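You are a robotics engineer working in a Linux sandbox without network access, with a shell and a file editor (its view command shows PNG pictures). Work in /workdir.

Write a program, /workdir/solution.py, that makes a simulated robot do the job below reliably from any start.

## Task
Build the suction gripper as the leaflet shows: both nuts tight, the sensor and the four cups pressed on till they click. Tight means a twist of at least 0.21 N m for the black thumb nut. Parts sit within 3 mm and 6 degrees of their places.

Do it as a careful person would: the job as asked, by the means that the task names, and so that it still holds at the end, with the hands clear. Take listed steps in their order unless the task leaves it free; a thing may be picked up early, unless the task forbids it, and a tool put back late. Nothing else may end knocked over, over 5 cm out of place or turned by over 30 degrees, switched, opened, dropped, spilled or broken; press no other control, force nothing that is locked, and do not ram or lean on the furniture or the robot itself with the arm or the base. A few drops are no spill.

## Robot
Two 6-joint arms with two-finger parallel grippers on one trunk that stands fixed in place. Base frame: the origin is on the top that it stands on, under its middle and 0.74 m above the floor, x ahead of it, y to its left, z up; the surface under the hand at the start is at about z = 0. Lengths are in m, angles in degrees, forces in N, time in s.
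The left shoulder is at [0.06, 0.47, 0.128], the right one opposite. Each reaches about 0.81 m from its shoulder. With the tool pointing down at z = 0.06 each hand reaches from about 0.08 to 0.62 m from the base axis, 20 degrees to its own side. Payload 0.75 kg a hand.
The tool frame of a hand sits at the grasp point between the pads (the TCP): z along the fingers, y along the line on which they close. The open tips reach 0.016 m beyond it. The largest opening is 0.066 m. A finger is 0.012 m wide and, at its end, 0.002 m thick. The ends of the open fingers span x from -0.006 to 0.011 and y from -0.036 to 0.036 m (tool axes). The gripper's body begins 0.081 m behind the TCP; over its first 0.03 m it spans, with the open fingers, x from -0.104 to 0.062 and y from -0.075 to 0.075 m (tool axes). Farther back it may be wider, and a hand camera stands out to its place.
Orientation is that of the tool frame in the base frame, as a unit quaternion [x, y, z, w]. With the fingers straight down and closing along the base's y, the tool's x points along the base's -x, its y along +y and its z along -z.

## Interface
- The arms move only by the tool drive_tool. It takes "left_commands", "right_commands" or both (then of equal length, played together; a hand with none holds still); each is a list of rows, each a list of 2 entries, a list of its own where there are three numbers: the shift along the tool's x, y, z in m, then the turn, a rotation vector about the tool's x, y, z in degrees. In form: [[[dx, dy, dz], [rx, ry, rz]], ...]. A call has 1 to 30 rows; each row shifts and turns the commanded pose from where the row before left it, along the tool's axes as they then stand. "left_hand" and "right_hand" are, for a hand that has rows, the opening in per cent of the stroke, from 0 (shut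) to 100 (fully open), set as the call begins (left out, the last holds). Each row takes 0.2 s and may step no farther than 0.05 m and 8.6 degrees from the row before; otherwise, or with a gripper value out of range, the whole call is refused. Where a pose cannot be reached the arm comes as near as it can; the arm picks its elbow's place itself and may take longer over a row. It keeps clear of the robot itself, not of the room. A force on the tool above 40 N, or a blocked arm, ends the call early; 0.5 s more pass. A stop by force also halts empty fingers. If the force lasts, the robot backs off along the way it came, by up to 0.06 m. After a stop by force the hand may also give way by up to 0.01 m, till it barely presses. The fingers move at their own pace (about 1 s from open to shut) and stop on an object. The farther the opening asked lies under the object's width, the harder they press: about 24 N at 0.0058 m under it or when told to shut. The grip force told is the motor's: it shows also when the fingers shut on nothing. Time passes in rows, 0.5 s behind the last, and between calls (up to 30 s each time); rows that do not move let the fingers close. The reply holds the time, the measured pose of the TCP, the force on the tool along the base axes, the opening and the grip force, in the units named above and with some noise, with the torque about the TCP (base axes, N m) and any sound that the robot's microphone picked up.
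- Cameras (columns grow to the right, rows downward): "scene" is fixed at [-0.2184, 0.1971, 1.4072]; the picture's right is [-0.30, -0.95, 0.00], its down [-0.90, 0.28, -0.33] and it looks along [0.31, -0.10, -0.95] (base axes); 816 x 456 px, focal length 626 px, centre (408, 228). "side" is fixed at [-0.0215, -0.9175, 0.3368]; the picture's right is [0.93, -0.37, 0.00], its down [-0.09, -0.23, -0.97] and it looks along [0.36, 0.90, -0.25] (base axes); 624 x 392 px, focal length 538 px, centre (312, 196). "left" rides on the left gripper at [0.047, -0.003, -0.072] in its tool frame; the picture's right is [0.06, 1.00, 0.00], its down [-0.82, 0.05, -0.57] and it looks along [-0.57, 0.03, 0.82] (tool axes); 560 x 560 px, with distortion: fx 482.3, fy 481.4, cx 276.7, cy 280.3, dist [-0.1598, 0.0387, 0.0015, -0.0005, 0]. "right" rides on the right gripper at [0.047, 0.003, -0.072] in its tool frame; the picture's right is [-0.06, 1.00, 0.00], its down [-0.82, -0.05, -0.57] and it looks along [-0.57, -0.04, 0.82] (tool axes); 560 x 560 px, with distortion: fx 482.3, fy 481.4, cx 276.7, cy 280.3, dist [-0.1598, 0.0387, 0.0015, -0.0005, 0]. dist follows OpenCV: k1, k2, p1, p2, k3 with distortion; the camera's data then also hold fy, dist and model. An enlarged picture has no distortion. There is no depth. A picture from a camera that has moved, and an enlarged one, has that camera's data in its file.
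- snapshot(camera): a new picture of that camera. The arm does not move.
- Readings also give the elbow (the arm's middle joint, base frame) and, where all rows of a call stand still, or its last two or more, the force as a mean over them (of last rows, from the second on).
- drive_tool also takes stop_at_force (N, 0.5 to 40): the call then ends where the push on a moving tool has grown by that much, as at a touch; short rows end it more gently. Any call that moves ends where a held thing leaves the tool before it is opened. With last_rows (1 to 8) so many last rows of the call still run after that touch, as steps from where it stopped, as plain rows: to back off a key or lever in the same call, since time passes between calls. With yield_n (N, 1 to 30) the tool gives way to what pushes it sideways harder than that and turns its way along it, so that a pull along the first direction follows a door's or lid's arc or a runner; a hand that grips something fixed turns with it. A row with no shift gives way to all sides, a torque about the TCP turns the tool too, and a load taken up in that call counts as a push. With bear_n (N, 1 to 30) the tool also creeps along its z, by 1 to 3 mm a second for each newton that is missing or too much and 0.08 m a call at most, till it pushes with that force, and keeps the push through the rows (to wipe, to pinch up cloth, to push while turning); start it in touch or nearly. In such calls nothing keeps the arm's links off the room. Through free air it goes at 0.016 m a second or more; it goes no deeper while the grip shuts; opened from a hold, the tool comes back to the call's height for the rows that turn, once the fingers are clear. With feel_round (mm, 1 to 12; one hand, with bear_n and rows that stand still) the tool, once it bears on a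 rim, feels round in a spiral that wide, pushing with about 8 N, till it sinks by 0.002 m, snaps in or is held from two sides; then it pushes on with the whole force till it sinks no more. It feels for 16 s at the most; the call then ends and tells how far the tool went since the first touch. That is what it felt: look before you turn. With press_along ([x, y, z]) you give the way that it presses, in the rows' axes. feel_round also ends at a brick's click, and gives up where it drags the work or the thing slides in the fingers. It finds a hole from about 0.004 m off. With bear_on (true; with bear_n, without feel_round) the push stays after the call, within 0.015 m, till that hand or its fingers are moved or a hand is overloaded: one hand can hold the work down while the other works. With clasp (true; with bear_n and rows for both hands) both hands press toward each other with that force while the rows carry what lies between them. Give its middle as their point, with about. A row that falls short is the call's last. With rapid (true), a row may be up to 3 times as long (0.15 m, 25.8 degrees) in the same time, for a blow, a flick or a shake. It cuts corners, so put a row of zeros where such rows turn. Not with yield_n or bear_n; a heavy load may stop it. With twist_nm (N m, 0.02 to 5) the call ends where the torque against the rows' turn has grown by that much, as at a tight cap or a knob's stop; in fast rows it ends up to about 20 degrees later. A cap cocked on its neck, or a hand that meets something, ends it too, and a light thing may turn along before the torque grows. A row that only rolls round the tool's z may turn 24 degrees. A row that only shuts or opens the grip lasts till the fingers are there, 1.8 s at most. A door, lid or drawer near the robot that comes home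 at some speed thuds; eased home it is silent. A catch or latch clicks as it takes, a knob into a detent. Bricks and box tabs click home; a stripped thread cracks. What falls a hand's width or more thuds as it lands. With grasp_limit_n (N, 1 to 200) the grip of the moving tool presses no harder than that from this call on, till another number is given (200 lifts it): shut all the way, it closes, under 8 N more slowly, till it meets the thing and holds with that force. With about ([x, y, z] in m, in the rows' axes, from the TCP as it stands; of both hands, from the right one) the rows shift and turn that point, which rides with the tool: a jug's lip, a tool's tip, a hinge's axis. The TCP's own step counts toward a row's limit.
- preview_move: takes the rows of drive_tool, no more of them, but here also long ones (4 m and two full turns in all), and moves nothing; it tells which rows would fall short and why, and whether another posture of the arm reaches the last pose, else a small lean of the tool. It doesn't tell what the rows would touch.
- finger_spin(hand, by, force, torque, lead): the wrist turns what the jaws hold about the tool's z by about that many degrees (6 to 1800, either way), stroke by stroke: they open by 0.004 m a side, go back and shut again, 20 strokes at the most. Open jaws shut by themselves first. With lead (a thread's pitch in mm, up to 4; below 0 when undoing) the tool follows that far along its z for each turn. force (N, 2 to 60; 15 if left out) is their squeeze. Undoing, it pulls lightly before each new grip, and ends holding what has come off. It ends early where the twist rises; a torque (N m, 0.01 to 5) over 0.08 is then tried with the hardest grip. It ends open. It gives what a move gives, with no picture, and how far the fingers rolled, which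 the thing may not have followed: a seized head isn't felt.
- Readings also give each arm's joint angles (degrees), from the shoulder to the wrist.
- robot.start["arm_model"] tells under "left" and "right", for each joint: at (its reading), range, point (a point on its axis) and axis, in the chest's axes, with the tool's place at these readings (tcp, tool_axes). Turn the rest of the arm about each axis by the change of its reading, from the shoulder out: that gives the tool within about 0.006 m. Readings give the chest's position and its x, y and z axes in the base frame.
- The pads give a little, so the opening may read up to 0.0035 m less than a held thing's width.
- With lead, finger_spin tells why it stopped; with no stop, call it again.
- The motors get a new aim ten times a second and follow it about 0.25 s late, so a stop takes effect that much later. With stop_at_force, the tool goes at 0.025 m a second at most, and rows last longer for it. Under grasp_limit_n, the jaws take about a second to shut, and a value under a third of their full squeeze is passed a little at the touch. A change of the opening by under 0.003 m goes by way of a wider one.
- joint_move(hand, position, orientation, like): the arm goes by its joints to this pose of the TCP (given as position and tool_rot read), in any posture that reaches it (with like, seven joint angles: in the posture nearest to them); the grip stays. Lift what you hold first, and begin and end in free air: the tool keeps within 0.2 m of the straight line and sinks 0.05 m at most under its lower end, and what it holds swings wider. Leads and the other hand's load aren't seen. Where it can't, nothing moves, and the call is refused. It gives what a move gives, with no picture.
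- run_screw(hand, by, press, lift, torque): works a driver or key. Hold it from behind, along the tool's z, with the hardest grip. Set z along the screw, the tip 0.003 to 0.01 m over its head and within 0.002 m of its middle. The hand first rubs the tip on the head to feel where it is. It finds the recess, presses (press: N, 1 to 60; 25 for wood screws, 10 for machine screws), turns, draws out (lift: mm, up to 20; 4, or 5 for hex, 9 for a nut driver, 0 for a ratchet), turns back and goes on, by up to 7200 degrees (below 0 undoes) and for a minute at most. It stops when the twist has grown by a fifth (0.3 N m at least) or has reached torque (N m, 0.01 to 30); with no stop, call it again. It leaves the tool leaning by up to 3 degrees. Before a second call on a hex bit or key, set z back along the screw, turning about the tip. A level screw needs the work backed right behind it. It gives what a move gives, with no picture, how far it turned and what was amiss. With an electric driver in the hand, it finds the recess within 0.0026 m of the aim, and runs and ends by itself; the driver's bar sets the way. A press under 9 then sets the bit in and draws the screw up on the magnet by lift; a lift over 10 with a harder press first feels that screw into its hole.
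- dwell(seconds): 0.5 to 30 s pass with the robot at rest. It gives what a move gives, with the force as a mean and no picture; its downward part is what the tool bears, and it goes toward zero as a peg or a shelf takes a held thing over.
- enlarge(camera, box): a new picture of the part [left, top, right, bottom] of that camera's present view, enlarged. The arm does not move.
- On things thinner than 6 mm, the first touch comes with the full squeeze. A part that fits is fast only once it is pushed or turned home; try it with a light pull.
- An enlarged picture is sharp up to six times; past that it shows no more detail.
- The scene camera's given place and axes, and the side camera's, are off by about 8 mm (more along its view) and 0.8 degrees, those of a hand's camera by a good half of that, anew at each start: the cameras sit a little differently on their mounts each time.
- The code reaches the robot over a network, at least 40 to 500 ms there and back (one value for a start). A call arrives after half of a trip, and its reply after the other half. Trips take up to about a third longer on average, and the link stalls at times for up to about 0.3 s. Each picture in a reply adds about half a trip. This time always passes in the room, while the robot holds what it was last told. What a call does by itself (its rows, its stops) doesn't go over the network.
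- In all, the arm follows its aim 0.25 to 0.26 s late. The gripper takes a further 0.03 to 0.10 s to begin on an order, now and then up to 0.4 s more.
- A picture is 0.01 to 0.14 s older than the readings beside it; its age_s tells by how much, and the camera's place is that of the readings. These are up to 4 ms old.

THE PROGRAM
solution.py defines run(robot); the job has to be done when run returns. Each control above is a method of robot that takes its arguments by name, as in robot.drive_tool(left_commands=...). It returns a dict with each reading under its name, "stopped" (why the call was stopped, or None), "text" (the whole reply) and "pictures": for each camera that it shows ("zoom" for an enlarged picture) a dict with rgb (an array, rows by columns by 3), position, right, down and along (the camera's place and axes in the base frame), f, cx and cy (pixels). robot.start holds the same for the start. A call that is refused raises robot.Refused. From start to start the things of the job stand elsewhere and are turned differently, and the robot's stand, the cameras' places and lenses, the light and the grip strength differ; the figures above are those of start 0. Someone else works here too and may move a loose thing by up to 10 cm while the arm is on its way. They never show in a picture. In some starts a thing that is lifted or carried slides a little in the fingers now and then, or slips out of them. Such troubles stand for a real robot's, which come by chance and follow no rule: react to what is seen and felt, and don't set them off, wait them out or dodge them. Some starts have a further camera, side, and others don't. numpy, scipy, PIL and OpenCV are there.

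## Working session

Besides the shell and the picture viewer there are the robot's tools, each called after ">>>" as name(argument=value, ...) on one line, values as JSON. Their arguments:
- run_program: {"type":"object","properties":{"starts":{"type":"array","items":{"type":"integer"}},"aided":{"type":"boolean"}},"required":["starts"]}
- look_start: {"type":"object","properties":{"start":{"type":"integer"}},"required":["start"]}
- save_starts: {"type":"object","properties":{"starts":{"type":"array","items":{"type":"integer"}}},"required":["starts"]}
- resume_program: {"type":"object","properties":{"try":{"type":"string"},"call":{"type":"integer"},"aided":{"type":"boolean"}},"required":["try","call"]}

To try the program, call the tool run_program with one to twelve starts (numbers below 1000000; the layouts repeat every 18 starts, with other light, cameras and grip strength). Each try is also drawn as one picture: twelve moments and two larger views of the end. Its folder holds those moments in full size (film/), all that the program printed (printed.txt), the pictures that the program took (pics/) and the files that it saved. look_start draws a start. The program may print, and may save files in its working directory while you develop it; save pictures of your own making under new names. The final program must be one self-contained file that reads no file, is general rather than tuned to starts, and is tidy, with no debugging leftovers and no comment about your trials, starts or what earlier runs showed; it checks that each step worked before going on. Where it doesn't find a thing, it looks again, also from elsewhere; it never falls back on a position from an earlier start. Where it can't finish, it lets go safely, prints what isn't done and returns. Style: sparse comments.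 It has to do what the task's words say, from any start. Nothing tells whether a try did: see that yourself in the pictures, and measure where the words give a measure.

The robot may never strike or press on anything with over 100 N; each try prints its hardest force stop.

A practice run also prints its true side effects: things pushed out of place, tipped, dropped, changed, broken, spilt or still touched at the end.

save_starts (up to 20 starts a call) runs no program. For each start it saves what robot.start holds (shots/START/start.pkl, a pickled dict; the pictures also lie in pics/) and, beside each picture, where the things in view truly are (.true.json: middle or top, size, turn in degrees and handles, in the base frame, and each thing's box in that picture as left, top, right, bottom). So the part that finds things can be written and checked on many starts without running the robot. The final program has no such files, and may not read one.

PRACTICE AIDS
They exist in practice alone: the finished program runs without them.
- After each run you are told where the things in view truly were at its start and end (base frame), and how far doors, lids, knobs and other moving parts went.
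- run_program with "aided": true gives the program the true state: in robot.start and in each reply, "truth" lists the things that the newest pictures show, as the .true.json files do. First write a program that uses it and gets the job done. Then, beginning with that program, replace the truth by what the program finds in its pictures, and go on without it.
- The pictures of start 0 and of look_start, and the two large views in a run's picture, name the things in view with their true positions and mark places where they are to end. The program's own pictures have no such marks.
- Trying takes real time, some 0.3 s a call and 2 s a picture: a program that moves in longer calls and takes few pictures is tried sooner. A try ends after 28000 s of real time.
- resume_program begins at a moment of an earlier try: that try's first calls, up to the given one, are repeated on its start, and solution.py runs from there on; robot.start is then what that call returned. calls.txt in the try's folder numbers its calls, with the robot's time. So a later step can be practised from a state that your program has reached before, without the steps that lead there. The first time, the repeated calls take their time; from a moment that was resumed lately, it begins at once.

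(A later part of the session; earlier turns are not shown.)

```bash
cd /workdir/dev; cat p0_head.py p1_geom.py p4_kin.py p5_arm.py
```

```text
"""Builds the suction gripper of the leaflet: cross arms, thumb nuts, sensor, springs, cups.

Parts are found in the scene camera, measured in the hand cameras by fitting edge models, and moved
with a friction- and sag-compensated joint model that the same pictures keep calibrated.
"""
import collections
import functools
import itertools

import cv2
import numpy as np
from scipy import spatial
from scipy.spatial.transform import Rotation

MM = 0.001
DEG = np.pi / 180
X, Y, Z = np.eye(3)


# ---------------------------------------------------------------- geometry

def unit(v):
    return v / np.maximum(np.linalg.norm(v, axis=-1, keepdims=True), 1e-12)


def turn(vector):
    return cv2.Rodrigues(np.asarray(vector, float))[0]


def turn_vector(R):
    return Rotation.from_matrix(R).as_rotvec()


def about_y(a):
    c, s = np.cos(a), np.sin(a)
    return np.array([[c, 0, s], [0, 1, 0], [-s, 0, c]])


def about_z(a):
    c, s = np.cos(a), np.sin(a)
    return np.array([[c, -s, 0], [s, c, 0], [0, 0, 1]])


def tool_frame(azimuth, tilt=0.0):
    """Fingers down, the camera's side away from the azimuth; a tilt swings the fingers toward it."""
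    return about_z(azimuth) @ about_y(np.pi - tilt)


def pose(R=None, p=(0, 0, 0)):
    T = np.eye(4)
    if R is not None:
        T[:3, :3] = R
    T[:3, 3] = p
    return T


def shift(x=0.0, y=0.0, z=0.0):
    return pose(p=(x, y, z))


def inverse(T):
    return pose(T[:3, :3].T, -T[:3, :3].T @ T[:3, 3])


def apply(T, points):
    return np.asarray(points) @ T[:3, :3].T + T[:3, 3]


def nudge(T, x, about=None):
    """T shifted by x[:3] and turned by x[3:] about a point, all in the outer frame."""
    about = T[:3, 3] if about is None else about
    R = turn(x[3:6])
    return pose(R, about - R @ about + x[:3]) @ T


def difference(A, B):
    """The nudge that takes B to A."""
    return np.r_[A[:3, 3] - B[:3, 3], turn_vector(A[:3, :3] @ B[:3, :3].T)]


def heading(angle):
    return np.array([np.cos(angle), np.sin(angle), 0.0])


def bearing(v):
    return np.arctan2(v[1], v[0])


def wrap(angle, period=2 * np.pi):
    return (angle + period / 2) % period - period / 2


def lean(T):
    return np.arccos(np.clip(T[2, 2], -1, 1))


class Solids:
    """Convex solids, each the intersection of half-spaces n.p <= d."""

    def __init__(self, planes=()):
        self.planes = list(planes)

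    def moved(self, T):
        return Solids(plane @ inverse(T) for plane in self.planes)

    def __add__(self, other):
        return Solids(self.planes + other.planes)

    def table(self):
        sizes = [len(p) for p in self.planes]
        return np.vstack(self.planes), np.cumsum([0] + sizes[:-1])

    def distance(self, points):
        """A lower bound of each point's distance; below zero inside."""
        if not self.planes:
            return np.full(len(points), np.inf)
        planes, starts = self.table()
        return np.maximum.reduceat(planes[:, :3] @ points.T + planes[:, 3:], starts).min(0)

    def hide(self, eye, points, slack=0.25 * MM):
        if not self.planes or not len(points):
            return np.zeros(len(points), bool)
        planes, starts = self.table()
        height = (planes[:, :3] @ eye + planes[:, 3] + slack)[:, None].astype(np.float32)
        rate = planes[:, :3].astype(np.float32) @ (points - eye).T.astype(np.float32)
        rate[rate == 0] = 1e-12
        t = -height / rate
        enter = np.maximum.reduceat(np.where(rate < 0, t, 0), starts)
        leave = np.minimum.reduceat(np.where(rate > 0, t, 1), starts)
        return (np.maximum(enter, 0) < np.minimum(leave, 1)).any(0)


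def circle(count):
    return np.array([heading(a) for a in np.arange(count) * 2 * np.pi / count])


def steps(a, b, length):
    return np.linspace(a, b, int(np.ceil(np.linalg.norm(b - a) / length)) + 1)


def box_skin(lo, hi, grain):
    grid = np.array(list(itertools.product(*(steps(a, b, grain) for a, b in zip(lo, hi)))))
    return grid[(grid[:, :2] == lo[:2]).any(1) | (grid == hi).any(1)]


def box_planes(lo, hi):
    return np.vstack([np.c_[np.eye(3), -np.array(hi)], np.c_[-np.eye(3), np.array(lo)]])


def hull_planes(points):
    """The faces of the points' hull, and planes that touch its edges and corners."""
    normals = unit(np.array([n for n in itertools.product((-1, 0, 1), repeat=3) if any(n)]))
    normals = np.unique(np.vstack([normals, spatial.ConvexHull(points).equations[:, :3]]).round(7), axis=0)
    return np.c_[normals, -(normals @ points.T).max(1)]


def corners(lo, hi):
    return np.array(list(itertools.product(*zip(lo, hi))), float)


def cone_planes(x, y, r0, z0, r1, z1, sides=16):
    a = np.arange(sides) * 2 * np.pi / sides
    slope = (r1 - r0) / (z1 - z0)
    n = np.c_[np.cos(a), np.sin(a), np.full(sides, -slope)]
    d = (r0 - slope * z0) - max(r0, r1) * (1 - np.cos(np.pi / sides)) + n[:, 0] * x + n[:, 1] * y
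    walls = np.c_[n, -d] / np.hypot(1, slope)
    return np.vstack([walls, [0, 0, 1, -z1], [0, 0, -1, z0]])


class Model:
    """The edges, solids and skin points of a rigid thing; its measures are given in mm."""

    def __init__(self, spacing=2.0, grain=4.0):
        self.spacing, self.grain = spacing, grain
        self.points = self.tangents = self.skin = np.zeros((0, 3))
        self.flanks = []
        self.solids = Solids()

    def add(self, points, tangents):
        self.points = np.vstack([self.points, points * MM])
        self.tangents = np.vstack([self.tangents, np.broadcast_to(tangents, points.shape)])

    def cover(self, points):
        self.skin = np.vstack([self.skin, points * MM])

    def line(self, a, b):
        a, b = np.array(a, float), np.array(b, float)
        n = max(1, round(np.linalg.norm(b - a) / self.spacing))
        self.add(a + np.outer((np.arange(n) + 0.5) / n, b - a), unit(b - a))

    def ring(self, r, z, x=0, y=0):
        out = circle(max(10, round(2 * np.pi * r / self.spacing)))
        self.add(r * out + (x, y, z), np.cross(Z, out))

    def box(self, lo, hi, edges=True):
        self.solids.planes.append(box_planes(np.array(lo) * MM, np.array(hi) * MM))
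        self.cover(box_skin(lo, hi, self.grain))
        for a, b in itertools.combinations(corners(lo, hi), 2):
            if edges and np.sum(a != b) == 1:
                self.line(a, b)

    def lathe(self, profile, x=0, y=0, rings=None, sides=16):
        """A turned solid through the (radius, height) points of the profile."""
        for (r0, z0), (r1, z1) in zip(profile, profile[1:]):
            if z1 > z0:
                flank = np.array([x, y, r0, z0, r1, z1]) * MM
                self.flanks.append(flank)
                self.solids.planes.append(cone_planes(*flank, sides))
        for a, b in zip(profile, profile[1:] + [(0, profile[-1][1])]):
            for r, z in steps(np.array(a), np.array(b), self.grain)[:-1]:
                self.cover(r * circle(4 * int(np.pi * r / self.grain / 2 + 1)) + (x, y, z))
        for i in range(len(profile)) if rings is None else rings:
            self.ring(*profile[i], x, y)

    def join(self, other, T, edges=True):
        """Takes in another model that stands upright at T."""
        self.solids += other.solids.moved(T)
        self.skin = np.vstack([self.skin, apply(T, other.skin)])
        if edges:
            self.points = np.vstack([self.points, apply(T, other.points)])
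            self.tangents = np.vstack([self.tangents, other.tangents @ T[:3, :3].T])
            for flank in other.flanks:
                x, y, z = apply(T, (*flank[:2], 0))
                self.flanks.append(np.r_[x, y, flank[2:] + (0, z, 0, z)])
        return self

    def outline(self, eye):
        """Edge points and their tangents as seen from eye, hidden ones included."""
        points, tangents = [self.points], [self.tangents]
        for x, y, r0, z0, r1, z1 in self.flanks:
            away = eye[:2] - (x, y)
            cosine = (r0 + (r1 - r0) * (eye[2] - z0) / (z1 - z0)) / max(np.hypot(*away), 1e-9)
            if abs(cosine) < 1:
                n = max(1, round((z1 - z0) / MM / self.spacing))
                for side in (-1, 1):
                    out = heading(bearing(away) + side * np.arccos(cosine))
                    a, b = r0 * out + (x, y, z0), r1 * out + (x, y, z1)
                    points.append(a + np.outer((np.arange(n) + 0.5) / n, b - a))
                    tangents.append(np.tile(unit(b - a), (n, 1)))
        return np.vstack(points), np.vstack(tangents)


# ---------------------------------------------------------------- kinematics

UPPER_ARM, FOREARM, HAND = 0.30585, 0.3, 0.1997
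ELBOW_SET = np.arctan2(0.05955, 0.3)
JOINT_LOW = np.array([-170, -75, 24, -150, 14, -168]) * DEG
JOINT_HIGH = np.array([170, 68, 160, 150, 122, 168]) * DEG


def links(q, shoulder):
    """Poses of the upper arm, the forearm and the tool."""
    upper = about_z(q[0]) @ about_y(q[1])
    fore = upper @ about_y(q[2])
    elbow = shoulder + UPPER_ARM * upper @ (np.sin(ELBOW_SET), 0, np.cos(ELBOW_SET))
    tool = fore @ about_z(q[3]) @ about_y(q[4]) @ about_z(q[5])
    return pose(upper, shoulder), pose(fore, elbow), pose(tool, elbow + FOREARM * fore[:, 2] + HAND * tool[:, 2])


def forward(q, shoulder):
    return links(q, shoulder)[2]


def backward(T, shoulder):
    """Joint angles for a tool pose, elbow up and wrist bent down; nan where it is out of reach."""
    wrist = T[:3, 3] - HAND * T[:3, 2] - shoulder
    span = np.linalg.norm(wrist)
    cosine = (span ** 2 - UPPER_ARM ** 2 - FOREARM ** 2) / (2 * UPPER_ARM * FOREARM)
    if abs(cosine) > 1:
        return np.full(6, np.nan)
    bend = np.arccos(cosine)
    lean = np.arctan2(np.hypot(*wrist[:2]), wrist[2]) - np.arctan2(FOREARM * np.sin(bend), UPPER_ARM + FOREARM * cosine)
    R = (about_z(bearing(wrist)) @ about_y(lean + bend)).T @ T[:3, :3]
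    return np.array([bearing(wrist), lean - ELBOW_SET, bend + ELBOW_SET, bearing(R[:, 2]),
                     np.arccos(np.clip(R[2, 2], -1, 1)), np.arctan2(R[2, 1], -R[2, 0])])


def jacobian(q, shoulder):
    upper, fore, tool = links(q, shoulder)
    wrist = tool[:3, 3] - HAND * tool[:3, 2]
    axes = np.array([Z, upper[:3, 1], upper[:3, 1], fore[:3, 2], fore[:3, :3] @ about_z(q[3])[:, 1], tool[:3, 2]])
    pivots = np.array([shoulder, shoulder, fore[:3, 3], wrist, wrist, wrist])
    return np.vstack([np.cross(axes, tool[:3, 3] - pivots).T, axes.T])


def in_range(q):
    return bool(np.all((q > JOINT_LOW) & (q < JOINT_HIGH)))


# ---------------------------------------------------------------- the arms

class Trouble(Exception):
    """A step did not go as planned."""


class Hopeless(Exception):
    """There is no use in trying again."""


MOUNTS = {"left": pose(turn(np.array([-28.1, -26.45, 83.65]) * DEG), (0.0473, -0.0031, -0.0709)),
          "right": pose(turn(np.array([-26.9, -28.5, 90.2]) * DEG), (0.0473, 0.0033, -0.0714))}
POSE_UNITS = np.repeat([MM, DEG], 3)
WIDEST = 0.066
PAD = np.array([4.5, 0, 12]) * MM
STIFFNESS = np.array([43, 265, 227, 10.4, 37, 10.4])
# Joint offsets, sag under the arm's weight, and the set of the base and of the gripper.
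ERROR_SIZES = np.r_[np.array([1.3, 0.7, 0.6, 2.2, 1.8, 3.5, 0.8, 0.8, 2.5]) * DEG,
                    np.repeat([1.0, 0.3, 1.2, 0.35], 3) * np.tile(POSE_UNITS, 2)]


def weight_levers(q):
    """How hard gravity pulls on each joint, as a lever in metres."""
    fore = about_y(q[1] + q[2])
    rolled = fore @ about_z(q[3])
    tool = rolled @ about_y(q[4])[:, 2]
    moment = 0.1 * np.cross(tool, -Z)
    elbow = 0.22 * fore[0, 2] + 0.55 * moment[1]
    return np.array([0, 0.28 * np.sin(q[1] + ELBOW_SET) + elbow, elbow, moment @ fore[:, 2], moment @ rolled[:, 1], 0])


def friction_band(q):
    """The middle and half width of the band in which an aim can lead the joints without moving them."""
    levers = weight_levers(q)
    middle = -np.array([0, 0.3, 0, 0, 0, 0]) - np.array([0, 2.6, 1.6, 11, 3, 0]) * levers
    half = np.array([0.11, 0.5, 0.45, 0.2, 0.2, 0.15]) + np.array([0, 1.0, 0, 0, 0, 0]) * np.abs(levers)
    return middle * DEG, half * DEG


def cholesky(covariance):
    values, vectors = np.linalg.eigh(covariance / np.outer(POSE_UNITS, POSE_UNITS))
    return POSE_UNITS[:, None] * vectors * np.sqrt(np.maximum(values, 1e-6))


def derivative(function, x, sizes):
    """How a pose changes with each of its parameters."""
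    base = function(x)
    return np.stack([difference(function(x + 0.01 * step), base) / (0.01 * step.sum()) for step in np.diag(sizes)], 1)


class Ear:
    """Counts the parts that have clicked home and not popped off again."""

    def __init__(self):
        self.latched = 0

    def hear(self, reply):
        sounds = str(reply.get("heard"))
        self.latched += sounds.count("snap") + sounds.count("click") - sounds.count("pop")
        return reply


class Arm:
    def __init__(self, robot, ear, name):
        self.robot, self.ear, self.name = robot, ear, name
        self.side = 1 if name == "left" else -1
        self.shoulder = np.array([0.06, 0.47 * self.side, 0.128])
        self.signs = np.array([-self.side, 1, 1, -self.side, 1, -self.side])
        self.errors = np.zeros(len(ERROR_SIZES))
        self.mount = MOUNTS[name]
        self.mount_doubt = np.diag(np.square([5.5, 5.5, 5.5, 0.5, 0.5, 0.5] * POSE_UNITS))
        self.learnt = np.zeros((2, 6))
        self.offsets = []
        self.aim = None
        self.held = self.grip = None
        self.table_tones = []
        self.read(robot.start)

    def read(self, reply):
        q = np.delete(reply[self.name + "_joint angles"], 2) * DEG * self.signs
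        told = pose(Rotation.from_quat(reply[self.name + "_tool_rot"]).as_matrix(), reply[self.name + "_position"])
        weights = 0.035 * DEG / (0.12 * POSE_UNITS)
        J = jacobian(q, self.shoulder) * weights[:, None]
        miss = difference(told, forward(q, self.shoulder)) * weights
        self.q = q + np.linalg.solve(J.T @ J + np.eye(6), J.T @ miss)
        self.opening = reply[self.name + "_opening"]
        self.twist = reply[self.name + "_torque"][2]
        return reply

    def tool(self, q=None, errors=None):
        """Where the tool truly is at these readings."""
        q = self.q if q is None else q
        e = self.errors if errors is None else errors
        bent = q + e[:6] + np.array([0, e[6], e[7], e[8], e[8], 0]) * weight_levers(q) * (0, 2, 2, 1, 1, 0)
        return nudge(forward(bent, self.shoulder), e[9:15], self.shoulder) @ pose(turn(e[18:]), e[15:18])

    def camera(self):
        return self.tool() @ self.mount

    def joints(self, T):
        """The readings at which the tool is truly at T."""
        q = backward(T, self.shoulder)
        for _ in range(3):
            if not np.isnan(q[0]):
                q = backward(T @ inverse(self.tool(q)) @ forward(q, self.shoulder), self.shoulder)
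        return q

    def call(self, control, **arguments):
        aim, self.aim = self.aim, None
        reply = self.read(self.ear.hear(getattr(self.robot, control)(**arguments)))
        if not reply["stopped"] and "bear_n" not in arguments:
            self.aim = aim
        return reply

    def take_aim(self, q):
        """Sends the arm to known aims, which the rows that follow build on."""
        T = forward(q + friction_band(q)[0], self.shoulder)
        aim = backward(T, self.shoulder)
        reply = self.call("joint_move", hand=self.name, position=T[:3, 3].tolist(),
                          orientation=Rotation.from_matrix(T[:3, :3]).as_quat().tolist(),
                          like=np.insert(aim * self.signs / DEG, 2, 0).tolist())
        self.aim = None if reply["stopped"] else aim

    def known_aim(self):
        """The aim, taken anew if a stop or a search has changed it."""
        if self.aim is None:
            self.take_aim(self.q)
        if self.aim is None:
            raise Trouble("the %s arm is blocked" % self.name)
        return self.aim

    def send(self, aims, opening=None, **options):
        rows, last = [], self.known_aim()
        for aim in aims:
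            gap = difference(forward(aim, self.shoulder), forward(last, self.shoulder))
            count = int(max(np.linalg.norm(gap[:3]) / 0.045, np.linalg.norm(gap[3:]) / (7.8 * DEG))) + 1
            for via in np.linspace(last, aim, count + 1)[1:]:
                step = inverse(forward(last, self.shoulder)) @ forward(via, self.shoulder)
                rows.append([step[:3, 3].tolist(), (turn_vector(step[:3, :3]) / DEG).tolist()])
                last = via
        self.aim = last
        return self.drive(rows, opening, **options)

    def drive(self, rows, opening=None, **options):
        if opening is not None:
            options[self.name + "_hand"] = float(np.clip(100 * opening / WIDEST, 0, 100))
        for first in range(0, len(rows), 30):
            reply = self.call("drive_tool", **{self.name + "_commands": rows[first:first + 30]}, **options)
            if reply["stopped"]:
                break
        return reply

    def lead(self, q, way):
        """The aim that drags each joint to q, moving the way given (-1 to 1)."""
        middle, half = friction_band(q)
        down, up = middle - half + self.learnt[0], middle + half + self.learnt[1]
        return q + (up + down) / 2 + way * (up - down) / 2

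    def follow(self, path, learn=0.0, **options):
        """Drives through joint readings, one row each, allowing for sag and friction."""
        start = self.q
        steps = np.diff([start] + list(path), axis=0)
        share = np.linalg.norm(steps, axis=1, keepdims=True)
        ways = np.clip(steps * share.sum() / np.maximum(share, 1e-9) / (0.06 * DEG), -1, 1)
        for row in range(1, len(ways)):
            ways[row] = ways[row] if share[row] > 1e-9 else ways[row - 1]
        reply = self.send([self.lead(q, way) for q, way in zip(path, ways)], **options)
        if learn and not reply["stopped"]:
            miss = np.clip(path[-1] - self.q, -0.6 * DEG, 0.6 * DEG)
            stuck = np.abs(self.q - start) < 0.3 * np.abs(path[-1] - start)
            self.learnt += np.where(stuck, miss + 0.04 * DEG * ways[-1], learn * miss) * [ways[-1] < -0.9, ways[-1] > 0.9]
            self.learnt = np.clip(self.learnt, -0.7 * DEG, 0.7 * DEG)
        return reply

    def paces(self, a, b, length, angle):
        """How many steps it takes between two postures if none is to be longer than these."""
        far = np.linalg.norm(forward(a, self.shoulder)[:3, 3] - forward(b, self.shoulder)[:3, 3])
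        return int(max(far / length, np.abs(b - a).max() / angle)) + 1

    def travel(self, path, **options):
        """Drives through postures, easing in at each."""
        rows = []
        for a, b in zip([self.q] + path, path):
            if not np.array_equal(a, b):
                count = self.paces(a, b, 35 * MM, 7 * DEG)
                rows += [a + (b - a) * share / count for share in [*range(1, count), count - 0.35, count]]
        return self.follow(rows + [path[-1]], **options)

    def line(self, T, pace, learn=0.0, **options):
        """Moves the tool straight to T, by so many metres a row."""
        start = self.tool()
        gap = difference(T, start)
        count = int(max(np.linalg.norm(gap[:3]), 0.15 * np.linalg.norm(gap[3:])) / pace) + 1
        shares = np.linspace(0, 1, count + 1)[1:]
        if pace > 4 * MM and count > 1:
            shares = np.r_[shares[:-1], 1 - np.array([0.4, 0.12, 0]) / count]
        path = [self.joints(nudge(start, gap * share)) for share in shares]
        if np.isnan(path).any():
            raise Trouble("out of reach")
        return self.follow(path, learn, **options)

    def rest(self, rows=1, **options):
        return self.drive([[[0, 0, 0], [0, 0, 0]]] * rows, **options)

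    def relax(self, rows=1, **options):
        """Takes the aim back to the middle of the friction band, so that the arm neither creeps nor presses."""
        return self.send([self.lead(self.q, 0)] * rows, **options)

    def bring(self, q, point, place, R):
        """Readings near q that put a point of the tool at a place with the elbow left alone, the tool nearly at R."""
        q, free = q.copy(), [0, 1, 3, 4, 5]
        weights = np.repeat([1 / (0.02 * MM), 1 / DEG], 3)
        for _ in range(3):
            now, J = self.tool(q), jacobian(q, self.shoulder)
            J[:3] += np.cross(J[3:].T, now[:3, :3] @ point).T
            wish = np.r_[place - apply(now, point), turn_vector(R @ now[:3, :3].T)]
            q[free] += np.linalg.lstsq(J[:, free] * weights[:, None], wish * weights, rcond=None)[0]
        return q

    def stroke(self, T, point, offset=np.zeros(3), pace=2 * MM, learn=0.0, **options):
        """Takes a point of the tool to where T puts it, plus an offset; the elbow, which jitters most, stays still."""
        start, goal = apply(self.tool(), point), apply(T, point) + offset
        count = int(np.linalg.norm(goal - start) / pace) + 1
        path = [self.q]
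        for share in np.linspace(0, 1, count + 1)[1:]:
            place = start + (goal - start) * share
            if not offset[:2].any() and goal[2] < start[2]:
                place[:2] = goal[:2]
            path.append(self.bring(path[-1], point, place, T[:3, :3]))
        return self.follow(path[1:], learn, **options)

    def approach(self, T, point, height, across, **options):
        """Brings a point of the tool to a height over where T puts it, coming from above."""
        q = self.bring(self.joints(T), point, apply(T, point) + (height + 8 * MM) * Z, T[:3, :3])
        if not np.isfinite(q).all():
            raise Trouble("out of reach")
        count = self.paces(self.q, q, 8 * MM, 4 * DEG)
        self.follow([*np.linspace(self.q, q, count + 1)[1:], q], 0.3, **options)
        self.stroke(T, point, height * Z, learn=0.5)
        return self.settle(T, point, height, across)

    def roll(self, angle, pace=23.9 * DEG, **options):
        """Turns the last joint alone, by so much a row."""
        count = int(abs(angle) / pace) + 1
        if self.aim is not None:
            self.aim = self.aim + np.r_[np.zeros(5), angle]
        return self.drive([[[0, 0, 0], [0, 0, angle / count / DEG]]] * count, **options)

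    def feel_round(self, width):
        """Lets a held part that bears on a rim seek its hole."""
        return self.rest(3, bear_n=4, feel_round=width / MM, press_along=(-self.tool()[2, :3]).tolist())

    def press(self, force, point, rows=4, **options):
        """Pushes straight down at a point of the tool, by the aims that make the joints' springs bear that force."""
        J = jacobian(self.q, self.shoulder)
        load = -force * (J[2] + np.cross(J[3:].T, self.tool()[:3, :3] @ point)[:, 2])
        aim = self.lead(self.q, np.array([0, 1, 0, 0, 0, 0])) + load / STIFFNESS
        return self.send(list(np.linspace(self.known_aim(), aim, rows + 1)[1:]) + [aim], **options)

    def settle(self, T, point, height, across, along=1.2 * MM, tries=8):
        """Corrects till a point of the tool stands so high over where T puts it; tells what is left."""
        for attempt in range(tries + 1):
            miss = apply(T, point) + height * Z - apply(self.tool(), point)
            if np.hypot(*miss[:2]) < across and abs(miss[2]) < along or attempt == tries:
                return miss
            J = jacobian(self.q, self.shoulder)
            J[:3] += np.cross(J[3:].T, self.tool()[:3, :3] @ point).T
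            scale = np.array([across, across, along, *[0.7 * DEG] * 3])
            wish = np.r_[miss, np.zeros(3)] / scale
            self.follow([self.q + sparse_step(J / scale[:, None], wish)], learn=0.4)

    def view(self):
        view = View(self.ear.hear(self.robot.snapshot(camera=self.name))["pictures"][self.name])
        # The picture is newer than the readings; its stated place tells how far the arm has crept since.
        self.offsets.append(view.camera[:3, 3] - (forward(self.q, self.shoulder) @ MOUNTS[self.name])[:3, 3])
        crept = self.offsets[-1] - np.median(self.offsets, 0) * (1, 1, 0)
        J = jacobian(self.q, self.shoulder)[:3, :3]
        self.q = self.q + np.r_[np.linalg.solve(J.T @ J + 0.003 * np.eye(3), J.T @ crept), 0, 0, 0]
        view.camera = self.camera()
        return view

    def mask_fingers(self, view):
        for side in (-1, 1):
            hull = apply(inverse(self.mount), finger_points(FINGER_HULL, self.opening, side))
            view.ignore(view.shadow(np.vstack([np.linspace(a, b, 12) for a, b in itertools.combinations(hull, 2)])))

    def in_hand(self):
        """The solids of the fingers and of what they hold, in the camera's frame."""
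        solids = fingers_model(self.opening).solids
        if self.held:
            solids += self.held.kind.model.solids.moved(self.held.T)
        return solids.moved(inverse(self.mount))

    def squared(self, T):
        """The pose T of the held part, as the shut fingers centre it and square it between them."""
        G, point = self.grip.G, self.grip.point
        error = shift(*-point) @ T @ inverse(G) @ shift(*point)
        return nudge(G, difference(error, np.eye(4)) * (1, 0, 1, 0, 1, 0), point)

    def see_held(self, view):
        """Measures how the held part sits in the fingers; tells whether it is there."""
        fingers = fingers_model(self.opening + 0.6 * MM).solids.moved(inverse(self.mount))
        to_camera, kind = inverse(self.mount), self.held.kind
        lever = np.eye(6)
        lever[:3, 3:] = np.cross(np.eye(3), to_camera[:3, :3] @ (self.held.T[:3, 3] - PAD)).T
        for sizes in ((2, 0.7, 2, 1.5, 4, 1.5), (5, 1, 5, 3, 14, 3)):
            modes = lever @ np.kron(np.eye(2), to_camera[:3, :3]) * sizes * POSE_UNITS
            match = locate(view, kind.model, to_camera @ self.squared(self.held.T), modes, fingers)
            if match.support > 0.27 and match.x @ match.x < 16:
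                self.held.T = self.mount @ match.T
                return True
        return False

    def see_fingers(self, view):
        """Refines the camera's place on the gripper by the fingers' outline."""
        T = inverse(self.mount)
        lever = np.eye(6)
        lever[:3, 3:] = np.cross(np.eye(3), T[:3, 3]).T
        modes = lever @ cholesky(self.mount_doubt)
        match = locate(view, fingers_model(self.opening), T, modes)
        if match.support > 0.45:
            self.mount = inverse(match.T)
            modes = np.linalg.solve(lever, modes)
            self.mount_doubt = modes @ np.linalg.inv(match.information + np.eye(6)) @ modes.T
        return match


def sparse_step(J, wish):
    """The joint change that does most of what is wished with few joints, since each that moves adds jitter."""
    best = None
    for count in (1, 2, 3, 4):
        for chosen in map(list, itertools.combinations(range(6), count)):
            change = np.zeros(6)
            change[chosen] = np.linalg.lstsq(J[:, chosen], wish, rcond=None)[0]
            cost = np.sum(np.square(J @ change - wish)) + np.sum(np.square(J[:, chosen] * 0.07 * DEG))
            if best is None or cost < best[0]:
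                best = cost, change
    return best[1]


class Calibration:
    """Estimates the errors of both arms and the place of the body from pictures of the body."""
    UNMODELLED = np.diag(np.square([0.3, 0.3, 0.5, 0.25, 0.25, 0.15] * POSE_UNITS))

    def __init__(self, arms, place):
        self.arms = arms
        self.model = BODY
        self.sizes = np.r_[ERROR_SIZES, ERROR_SIZES, 18 * MM, 18 * MM, 3 * DEG]
        self.x, self.P = np.r_[np.zeros(2 * len(ERROR_SIZES)), place], np.diag(self.sizes ** 2)
        self.loosen(0, 0)

    def loosen(self, distance, angle):
        """Folds the sightings into the prior and allows that the body has moved since."""
        self.P[-3:, -3:] += np.diag(np.square([distance, distance, angle]))
        self.prior, self.sightings = (self.x, self.P), []

    def body(self, x=None):
        x = self.x if x is None else x
        return pose(about_z(x[-1]), (x[-3], x[-2], 0))

    def share(self, arm):
        return self.arms.index(arm) * len(ERROR_SIZES) + np.arange(len(ERROR_SIZES))

    def expect(self, arm, q):
        """The body's pose in the arm's camera, and its derivative."""
        def seen(y):
            return inverse(arm.tool(q, y[:-3]) @ arm.mount) @ self.body(y)

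        used = np.r_[self.share(arm), -3:0]
        H = np.zeros((6, len(self.x)))
        H[:, used] = derivative(seen, self.x[used], self.sizes[used])
        return seen(self.x[used]), H

    def observe(self, arm, view, blockers=None, learn=True):
        T, H = self.expect(arm, arm.q)
        modes = cholesky(H @ self.P @ H.T + self.UNMODELLED)
        match = locate(view, self.model, T, modes, blockers)
        match.good = match.support > 0.3 and match.support * match.count > 20 and match.x @ match.x < 40
        if match.good and learn:
            if len(self.sightings) > 14:
                self.loosen(0, 0)
            spread = modes @ np.linalg.inv(match.information + 0.02 * np.eye(6))
            self.sightings.append((arm, arm.q, nudge(match.T, spread @ match.x),
                                   np.linalg.inv(spread @ modes.T + self.UNMODELLED)))
            self.solve()
            view.camera = arm.camera()
        return match

    def solve(self):
        for _ in range(3):
            information = np.linalg.inv(self.prior[1])
            pull = information @ (self.prior[0] - self.x)
            for arm, q, seen, weight in self.sightings:
                T, H = self.expect(arm, q)
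                information = information + H.T @ weight @ H
                pull = pull + H.T @ weight @ difference(seen, T)
            self.P = np.linalg.inv(information)
            self.x = self.x + self.P @ pull
        for arm in self.arms:
            arm.errors = self.x[self.share(arm)]
```

```bash
cd /workdir/dev; cat p6_plan.py p8_cell.py
```

```text
# ---------------------------------------------------------------- room to move

FINGER_PLANES = hull_planes(FINGER_HULL * MM).astype(np.float32)
BULK_CORNERS = np.vstack([corners(*box) for box in BULK])
LINK_RADII = np.array([50, 45, 45, 55, 45, 40, 40, 40]) * MM
SIDE_LIMITS = (-0.70, 0.578)
SIGHT = about_y(-22 * DEG) @ Z
Reach = collections.namedtuple("Reach", "cost arm grip spin tool opening way")


def link_balls(q, shoulder):
    upper, fore, _ = links(q, shoulder)
    return np.vstack([apply(upper, [(0, 0, 0.14), (0, 0, 0.21), (0, 0, 0.275)]),
                      apply(fore, np.outer([0, 0.08, 0.16, 0.23, 0.3], Z))])


def strain(q):
    """How awkward a posture is: near a joint's limit, or with the soft forearm rolled far."""
    return 3 * np.exp(-np.minimum(q - JOINT_LOW, JOINT_HIGH - q) / (9 * DEG)).sum() + (q[3] / (70 * DEG)) ** 2


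class Room:
    """What one arm has to keep clear of, and the postures and paths that do."""

    def __init__(self, arm, points, solids, front):
        self.arm, self.solids, self.front = arm, solids, front
        self.points = points.astype(np.float32)
        self.tree = spatial.cKDTree(points)

    def gaps(self, q, opening):
        """The room left round the fingers, under them, round the gripper's bulk, and round the links."""
        tool = self.arm.tool(q)
        local = (self.points - tool[:3, 3].astype(np.float32)) @ tool[:3, :3].astype(np.float32)
        local[:, 1] = np.abs(local[:, 1])
        local = local[(local[:, 2] < 0.05) & (local[:, 1] < 0.11) & (np.abs(local[:, 0] + 0.025) < 0.12)]
        near = local[(np.abs(local[:, 0]) < 0.055) & (local[:, 2] > -0.1)] - np.float32(Y * opening / 2)
        fingers = (FINGER_PLANES[:, :3] @ near.T + FINGER_PLANES[:, 3:]).max(0).min(initial=0.03)
        balls = link_balls(q, self.arm.shoulder)
        local = np.vstack([local, apply(inverse(tool), balls[:3])]).T
        outside = np.maximum(np.maximum(BULK[:, 0, :, None] - local, local - BULK[:, 1, :, None]), 0)
        distances = np.sqrt(np.square(outside).sum(1).min(0))
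        distances[-3:] -= LINK_RADII[:3]
        tips = apply(tool, np.vstack([finger_points(FINGER_HULL, opening, side) for side in (-1, 1)]))
        hull = np.vstack([apply(tool, BULK_CORNERS), balls])
        radii = np.r_[np.zeros(len(BULK_CORNERS)), LINK_RADII]
        walls = (np.c_[self.front - hull[:, 0], SIDE_LIMITS[1] - hull[:, 1], hull[:, 1] - SIDE_LIMITS[0]].min(1) - radii).min()
        return np.array([fingers, tips[:, 2].min() + 2.5 * MM, min(distances.min(), hull[:, 2].min()) - 5 * MM,
                         min((self.tree.query(balls)[0] - LINK_RADII).min() - 10 * MM, 3 * walls)])

    def gap_round(self, model, T):
        return self.tree.query(apply(T, model.skin[::2]), distance_upper_bound=0.04)[0].min(initial=0.04)

    def slack(self, q, opening):
        gap = self.gaps(q, opening).min()
        if self.arm.held:
            model, T = self.arm.held.kind.model, self.arm.tool(q) @ self.arm.held.T
            gap = min(gap, self.gap_round(model, T), apply(T, model.skin)[:, 2].min())
        return gap

    def passable(self, path, opening, margin=18 * MM):
        """Whether a path keeps the margin, which may taper off toward ends that lie close to something."""
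        fine = [path[0]]
        for a, b in zip(path, path[1:]):
            fine += list(np.linspace(a, b, self.arm.paces(a, b, 14 * MM, 5 * DEG) + 1)[1:])
        spots = np.array([forward(q, self.arm.shoulder)[:3, 3] for q in fine])
        run = np.r_[0, np.cumsum(np.linalg.norm(np.diff(spots, axis=0), axis=1))]
        first, last = (self.slack(q, opening) - 2 * MM for q in (path[0], path[-1]))
        needed = np.minimum(margin, np.minimum(first + 0.12 * run, last + 0.12 * (run[-1] - run)))
        order = np.random.default_rng(0).permutation(len(fine))
        return all(self.slack(fine[i], opening) > needed[i] for i in order)

    def raised(self, q, height):
        """The posture with the tool at least that high, drawn in or pushed out as far as it must be."""
        T = self.arm.tool(q)
        if T[2, 3] >= height:
            return q
        out = unit((T[:3, 3] - self.arm.shoulder) * (1, 1, 0))
        for back in (0, 0.03, -0.03, 0.06, 0.1):
            higher = self.arm.joints(shift(*(Z * (height - T[2, 3]) - back * out)) @ T)
            if in_range(higher):
                return higher
        return q

    def route(self, goal, opening):
        start = self.arm.q
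        rng = np.random.default_rng(0)
        for a, b in ((0.13, 0.13), (0.17, 0.17), (0.22, 0.22), (0.28, 0.28), (0.34, 0.34), (0, 0.22), (0.22, 0)):
            via = [self.raised(start, a), self.raised(goal, b)]
            if self.passable([start, *via, goal], opening):
                return [*via, goal]
        for margin in np.repeat([18 * MM, 10 * MM], 120):
            first, last = (self.raised(q, rng.uniform(0.05, 0.3)) for q in (start, goal))
            middle = first + (last - first) * rng.uniform(-0.2, 1.2, 6) + rng.normal(size=6) * 12 * DEG
            if in_range(middle) and self.slack(middle, opening) > margin:
                if self.passable([start, first, middle, last, goal], opening, margin):
                    return [first, middle, last, goal]
        raise Trouble("no free way for the %s arm" % self.arm.name)

    def viewpoint(self, point, distance, azimuth=None, tilt=8 * DEG):
        """The cost and posture of the best clear view of a point, or None."""
        azimuth = bearing(point - self.arm.shoulder) if azimuth is None else azimuth
        choices = []
        for swing, tip, scale in itertools.product(np.arange(-180, 180, 20) * DEG, np.array([-30, -15, 0, 15, 30]) * DEG,
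                                                   (0.8, 1, 1.25)):
            R = tool_frame(azimuth + swing, tilt + tip)
            eye = point - scale * distance * R @ SIGHT
            T = pose(R, eye - R @ self.arm.mount[:3, 3])
            q = backward(T, self.arm.shoulder)
            if in_range(q):
                choices.append((strain(q) + 0.5 * swing ** 2 + 6 * tip ** 2 + 4 * abs(scale - 1), T, eye))
        around = point + np.vstack([0.02 * circle(6), np.zeros(3)])
        around = around[self.solids.distance(around) > 3 * MM]
        for cost, T, eye in sorted(choices, key=lambda choice: choice[0]):
            q = self.arm.joints(T)
            if in_range(q) and self.slack(q, WIDEST) > 20 * MM and not self.solids.hide(eye, around).any():
                return cost, q
        return None

    def reach(self, kind, T, grip, focus=None):
        """The easiest way to close this grip on a part at T and draw it away, or None.

        With a focus, which the camera should face, it is the way to set the part on a seat at T.
        """
        choices, seated = [], focus is not None
        for spin in kind.spins:
            tool = T @ spin @ inverse(grip.G)
            if tool[2, 2] < -0.3 and abs(tool[2, 1]) < 0.2:
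                q = backward(tool, self.arm.shoulder)
                if in_range(q):
                    away = max(0, 0.2 - tool[:2, :3] @ SIGHT @ unit(focus[:2] - T[:2, 3])) if seated else 0
                    choices.append((strain(q) + 10 * tool[2, 1] ** 2 + 1.5 * away, spin, tool))
        best = None
        for cost, spin, tool in sorted(choices, key=lambda choice: choice[0]):
            if best and cost > best.cost - 0.1:
                break
            q = self.arm.joints(tool)
            for spare in (16 * MM, 10 * MM) if in_range(q) else ():
                gaps = self.gaps(q, grip.width + spare)
                if gaps.min() < (-1 * MM if seated else 0):
                    continue
                total = cost + (2 * np.exp(-gaps / (3 * MM)) * (0.3 if seated else 1, 0.3, 1, 1)).sum() + 0.3 * (spare < 12 * MM)
                if best and total > best.cost:
                    continue
                way = self.way_out(kind, T, tool, grip.width + spare, gaps.min(), seated)
                if way is not None:
                    best = Reach(total + 1 - way[2], self.arm, grip, spin, tool, grip.width + spare, way)
        return best

    def way_out(self, kind, T, tool, opening, gap, seated):
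        """A straight stretch along which the hand and the part are free."""
        lengths = np.array([10, 22, 40]) * MM + (kind.travel - 15 * MM) * seated * np.array([0, 0.5, 1]) + 10 * MM * seated * Z
        ways = [Z] if seated else [Z, -tool[:3, 2], unit(unit(-tool[:3, 2] * (1, 1, 0)) + 0.05 * Z)]
        touch = 0 if seated else min(self.gap_round(kind.model, T), 4 * MM) - 0.7 * MM
        for way in ways:
            for length in lengths:
                lift = shift(*way * length)
                q = self.arm.joints(lift @ tool)
                if not in_range(q) or self.gaps(q, opening).min() < min(gap, 3 * MM) - 1 * MM:
                    break
                if not seated and self.gap_round(kind.model, lift @ T) < touch:
                    break
            else:
                return way
        return None


# ---------------------------------------------------------------- the table as last seen

PARKING = (0.30, 0.42, 0.29)
PLACES = np.array([p for p in itertools.product(np.arange(-0.025, 0.6, 0.025), np.arange(-0.525, 0.54, 0.025), [0.0])])


class Seat:
    """A place for a part on the body, or on the part in another seat."""

    def __init__(self, kind, offset, host=None):
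        self.kind, self.offset, self.host = kind, offset, host
        self.filled = self.done = False

    def pose(self):
        return self.offset if self.host is None else self.host.pose() @ self.offset


def leaflet_steps():
    arms = [Seat(CROSS_ARM, pose(about_z(90 * DEG), (x, 0, 0.06))) for x in (-0.07, 0.07)]
    return [arms, [Seat(NUT, shift(x, 0, 0.076)) for x in (-0.07, 0.07)], [Seat(SENSOR, shift(z=0.062))],
            *([Seat(kind, shift(x, 0, z), arm) for arm in arms for x in (-0.068, 0.068)]
              for kind, z in ((SPRING, 0.016), (CUP, 0.045)))]


def solids_of(things):
    return sum((model.solids.moved(T) for model, T in things), Solids())


def upright(T, height=0.0):
    return pose(about_z(bearing(T[:3, 0])), (*T[:2, 3], height))


class Cell:
    """The arms, and what their cameras have seen of the things round them."""

    def __init__(self, robot):
        self.robot, self.ear = robot, Ear()
        self.arms = [Arm(robot, self.ear, "left"), Arm(robot, self.ear, "right")]
        self.steps = leaflet_steps()
        self.seats = sum(self.steps, [])
        self.calibration = self.leaflet = None
        self.boards, self.loose = [], []
        self.last_seen = dict.fromkeys(KINDS, np.array([0.3, 0, 0]))

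    def body(self):
        return self.calibration.body()

    def assembly(self, seats):
        model = Model(BODY.spacing).join(BODY, np.eye(4))
        for seat in seats:
            model.join(seat.kind.model, seat.pose(), edges=seat.kind is CROSS_ARM)
        return model

    def fill(self, seat, filled=True):
        seat.filled = filled
        self.calibration.model = self.assembly(seat for seat in self.seats if seat.filled)

    def fixtures(self):
        return [(STAND, np.eye(4)), (LEAFLET, self.leaflet), (self.calibration.model, self.body())]

    def things(self, without=None):
        return self.fixtures() + self.boards + [(part.kind.model, part.T) for part in self.loose if part is not without]

    def other(self, arm):
        return self.arms[arm is self.arms[0]]

    def room(self, arm, without=None):
        other = self.other(arm)
        points = [apply(T, model.skin) for model, T in self.things(without)]
        points.append(apply(other.tool(self.parking(other)), HAND_SKIN))
        return Room(arm, np.vstack(points), solids_of(self.fixtures()), max(0.61, self.leaflet[0, 3] + 0.1))

    def parking(self, arm):
        return backward(pose(tool_frame(-12 * DEG * arm.side), np.multiply(PARKING, (1, arm.side, 1))), arm.shoulder)

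    def move(self, arm, goal, opening=None):
        """Takes an arm to a posture by a free way, once the other one is parked."""
        other = self.other(arm)
        if np.abs(other.q - self.parking(other)).max() > 5 * DEG:
            self.travel(other, self.parking(other))
        self.travel(arm, goal, opening)

    def travel(self, arm, goal, opening=None):
        if not in_range(goal):
            raise Trouble("out of reach")
        self.other(arm).aim = None
        arm.travel(self.room(arm).route(goal, max(arm.opening, opening or 0)), opening=opening)
        if np.linalg.norm(arm.tool()[:3, 3] - arm.tool(goal)[:3, 3]) > 15 * MM:
            raise Trouble("the %s arm did not arrive" % arm.name)

    def park(self):
        for arm in self.arms:
            self.travel(arm, self.parking(arm))

    def look_at(self, point, distance, arms=None, opening=WIDEST, **wishes):
        """Brings the handiest camera over a point and takes a picture."""
        choices = [(self.room(arm).viewpoint(point, distance, **wishes), arm) for arm in arms or self.arms]
        choices = [(choice, arm) for choice, arm in choices if choice]
        if not choices:
            raise Trouble("no clear view")
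        (_, q), arm = min(choices, key=lambda c: c[0][0] + 2 * np.linalg.norm(point - c[1].shoulder)
                          + 0.5 * np.linalg.norm(point - c[1].tool()[:3, 3]))
        self.move(arm, q, opening)
        return arm, arm.view()

    def scene(self):
        return View(self.ear.hear(self.robot.snapshot(camera="scene"))["pictures"]["scene"])

    def set_up(self):
        """Parks the arms, finds the body and the leaflet, and calibrates both arms on the body."""
        for arm in self.arms:
            arm.take_aim(self.parking(arm))
        wrong = []
        for _ in range(4):
            scene = self.scene()
            self.leaflet = scan([scene], LEAFLET, (0.38, 0.72), (-0.25, 0.25), np.arange(-12, 13, 2) * DEG, 5 * MM)[0][1]
            found = scan([scene], BODY, (0.05, 0.55), (-0.3, 0.3), np.arange(0, 180, 6) * DEG, 5 * MM)
            seen = next((T for _, T in found if all(np.linalg.norm(difference(T, other) / POSE_UNITS) > 20 for other in wrong)),
                        found[0][1])
            self.calibration = Calibration(self.arms, np.r_[seen[:2, 3], bearing(seen[:3, 0])])
            try:
                views = sum(map(self.calibrate, self.arms), [])
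                break
            except Trouble:
                wrong.append(seen)
                self.park()
        else:
            raise Hopeless("the body is not to be found")
        for arm, q, view in views:
            view.camera = arm.tool(q) @ arm.mount
        x, y = (self.leaflet + self.body() - seen)[:2, 3]
        self.leaflet = scan([view for *_, view in views], LEAFLET, (x - 0.055, x + 0.03), (y - 0.025, y + 0.025),
                            bearing(self.leaflet[:3, 0]) + np.arange(-4, 5, 2) * DEG, 3 * MM)[0][1]

    def calibrate(self, arm):
        """Looks at the body from several sides; gives three pictures that show it, with the arm's readings."""
        views = []
        for swing, tilt, opening in ((0, 0, WIDEST), (45, 25, 0.035), (-50, 0, WIDEST), (20, 15, 0.035), (-25, 25, WIDEST)):
            top = self.body()[:3, 3] + 0.1 * Z
            _, view = self.look_at(top, 0.21, [arm], opening, tilt=tilt * DEG,
                                   azimuth=bearing(top - arm.shoulder) + swing * DEG)
            arm.see_fingers(view)
            arm.mask_fingers(view)
            if self.calibration.observe(arm, view).good:
                self.note_table(arm, view)
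                views.append((arm, arm.q, view))
            if len(views) == 3:
                return views
        raise Trouble("the body is not where it seemed to be")

    def note_table(self, arm, view):
        """Gathers the table's colour as this arm's camera renders it."""
        pixels = view.pixels(PLACES)
        seen = view.shows(pixels) & ~solids_of(self.fixtures()).hide(view.camera[:3, 3], PLACES)
        columns, rows = pixels[seen].astype(int).T
        arm.table_tones += list(tones(view)[1:, rows, columns].T)

    def sweep(self, middle, distance=0.37):
        """Pictures that cover the table, the places nearest a point first."""
        solids = solids_of(self.fixtures())
        places = PLACES + 0.02 * Z
        places = places[solids.distance(places) > 0.015]
        places = places[(places[:, 0] < self.leaflet[0, 3] - 0.09) | (np.abs(places[:, 1] - self.leaflet[1, 3]) > 0.21)]
        while len(places) > 10:
            crowd = spatial.cKDTree(places).query_ball_point(places, 0.15, return_length=True)
            point = places[(crowd * np.exp(-2 * np.linalg.norm(places - middle, axis=1))).argmax()]
            places = places[np.linalg.norm(places - point, axis=1) > 0.16 * distance]
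            try:
                arm, view = self.look_at(point, distance)
            except Trouble:
                continue
            arm.mask_fingers(view)
            eye = view.camera[:3, 3]
            covered = (np.hypot(*(places - eye)[:, :2].T) < eye[2]) & ~solids.hide(eye, places)
            for offset in 0.02 * circle(4):
                covered &= view.shows(view.pixels(places + offset))
            places, middle = places[~covered], point
            yield arm, view

    def explore(self):
        """Looks over the whole table for the boards and the parts."""
        views = list(self.sweep(np.array([0.3, -0.45, 0])))
        for arm, view in views:
            self.note_table(arm, view)
        evidence = sum(on_map(view, self.signs(arm, view)["board"], BOARD) for arm, view in views)
        evidence /= sum(on_map(view, 1, BOARD) for _, view in views) + 0.2
        for model, T in self.fixtures()[1:]:
            evidence[footprint(apply(T, model.skin))] = 0
        self.boards = []
        for model, T in find_boards(evidence * on_table(GRID)):
            self.boards.append((model, max((T, T @ pose(about_z(np.pi))), key=lambda turned: sum(
                self.fit_board(view, model, turned)[1] for _, view in views))))
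        for arm, view in views:
            self.survey(arm, view)

    def search(self, kind):
        """Looks about, from afar and then from closer by, till a part of this kind shows up."""
        for distance in (0.34, 0.26):
            for arm, view in self.sweep(self.last_seen[kind], distance):
                self.survey(arm, view)
                for part in [part for part in self.loose if part.kind is kind]:
                    if part in self.loose and self.inspect(part) and part.kind is kind:
                        return [part]
        raise Hopeless("no %s is to be found" % kind.name)

    def signs(self, arm, view):
        return colours(view, np.median(arm.table_tones, 0))

    def fit_board(self, view, model, T):
        """A board's pose as this view has it, and the number of its edge points that bear it out."""
        match = fit_on_table(view, model, T, solids_of(self.fixtures()), 3, 1.5)
        good = match.count > 90 and match.support > 0.3
        return upright(match.T) if good else T, match.count * match.support

    def survey(self, arm, view):
        """Brings the list of loose parts up to date with a picture."""
        self.boards = [(model, self.fit_board(view, model, T)[0]) for model, T in self.boards]
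        signs, solids = self.signs(arm, view), solids_of(self.fixtures() + self.boards)
        found = find_parts(view, signs, self.boards, solids)
        solids += solids_of((part.kind.model, part.T) for part in found)
        unseen = list(self.loose)
        for new in found:
            twins = [old for old in unseen if old.kind.colour == new.kind.colour and old.gap(new.middle()) < 4 * MM]
            if twins:
                old = min(twins, key=lambda old: np.linalg.norm(old.middle() - new.middle()))
                unseen.remove(old)
                if new.quality > 0.7 * old.quality:
                    old.kind, old.T, old.quality = new.kind, new.T, new.quality
            else:
                self.loose.append(new)
        eye = view.camera[:3, 3]
        for old in unseen:
            if np.hypot(*(old.middle() - eye)[:2]) < eye[2] and share_shown(view, old, solids) > 0.9:
                evidence = on_map(view, signs[old.kind.colour])
                if overlay(evidence, cast(eye, apply(old.T, old.kind.patch)), 5 * MM)[0] < 0.15:
                    self.forget(old)

    def forget(self, part):
        self.loose.remove(part)
        self.last_seen[part.kind] = part.middle()

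    def inspect(self, part, arm=None):
        """Takes a close look at a part, or two that agree if it does not stand; tells whether it is still there."""
        axes = []
        for swing in (0, 70, -70, 140):
            part.quality = 0.0
            azimuth = bearing(part.middle() - (arm or self.arms[int(part.middle()[1] < 0)]).shoulder) + swing * DEG
            arm, view = self.look_at(part.middle(), 0.25 if part.kind is CROSS_ARM else 0.2, arm and [arm],
                                     azimuth=azimuth, tilt=(-4 + 10 * len(axes)) * DEG)
            arm.mask_fingers(view)
            self.survey(arm, view)
            if part not in self.loose:
                return False
            if part.quality:
                axis = part.T[:3, 2]
                if axis[2] > 0.97 or any((abs if part.kind is SPRING else float)(axis @ other) > 0.97 for other in axes):
                    return True
                axes.append(axis)
        if not part.quality:
            self.forget(part)
        return part in self.loose

    def free_spots(self, part):
        """Roomy places on the table: the handiest for each arm, and for both."""
        points = np.vstack([apply(T, model.skin) for model, T in [*self.things(), (self.assembly(self.seats), self.body())]])
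        room = spatial.cKDTree(points[points[:, 2] < 0.2, :2]).query(PLACES[:, :2])[0]
        room *= solids_of(self.things()).distance(PLACES + 5 * MM * Z) > 0
        room -= np.ptp(part.kind.patch[:, 0]) / 2
        spans = np.array([np.linalg.norm((PLACES - arm.shoulder)[:, :2], axis=1) for arm in self.arms])
        merit = np.where(room > 0.025, np.minimum(room, 0.09), -9) - 0.05 * np.linalg.norm(PLACES - part.middle(), axis=1)
        merit -= np.maximum(np.abs(PLACES[:, 1]) - 0.45, 0) + np.maximum(PLACES[:, 0] - 0.52, 0) + np.maximum(0.08 - PLACES[:, 0], 0)
        spots = []
        for awkward in [*np.abs(spans - 0.37) * 0.3] * 2 + [np.maximum(spans.max(0) - 0.5, 0)] * 2:
            best = (merit - awkward).argmax()
            if merit[best] > -1:
                spots.append(PLACES[best])
                merit = np.where(np.linalg.norm(PLACES - PLACES[best], axis=1) < 0.06, -9, merit)
        return spots
```

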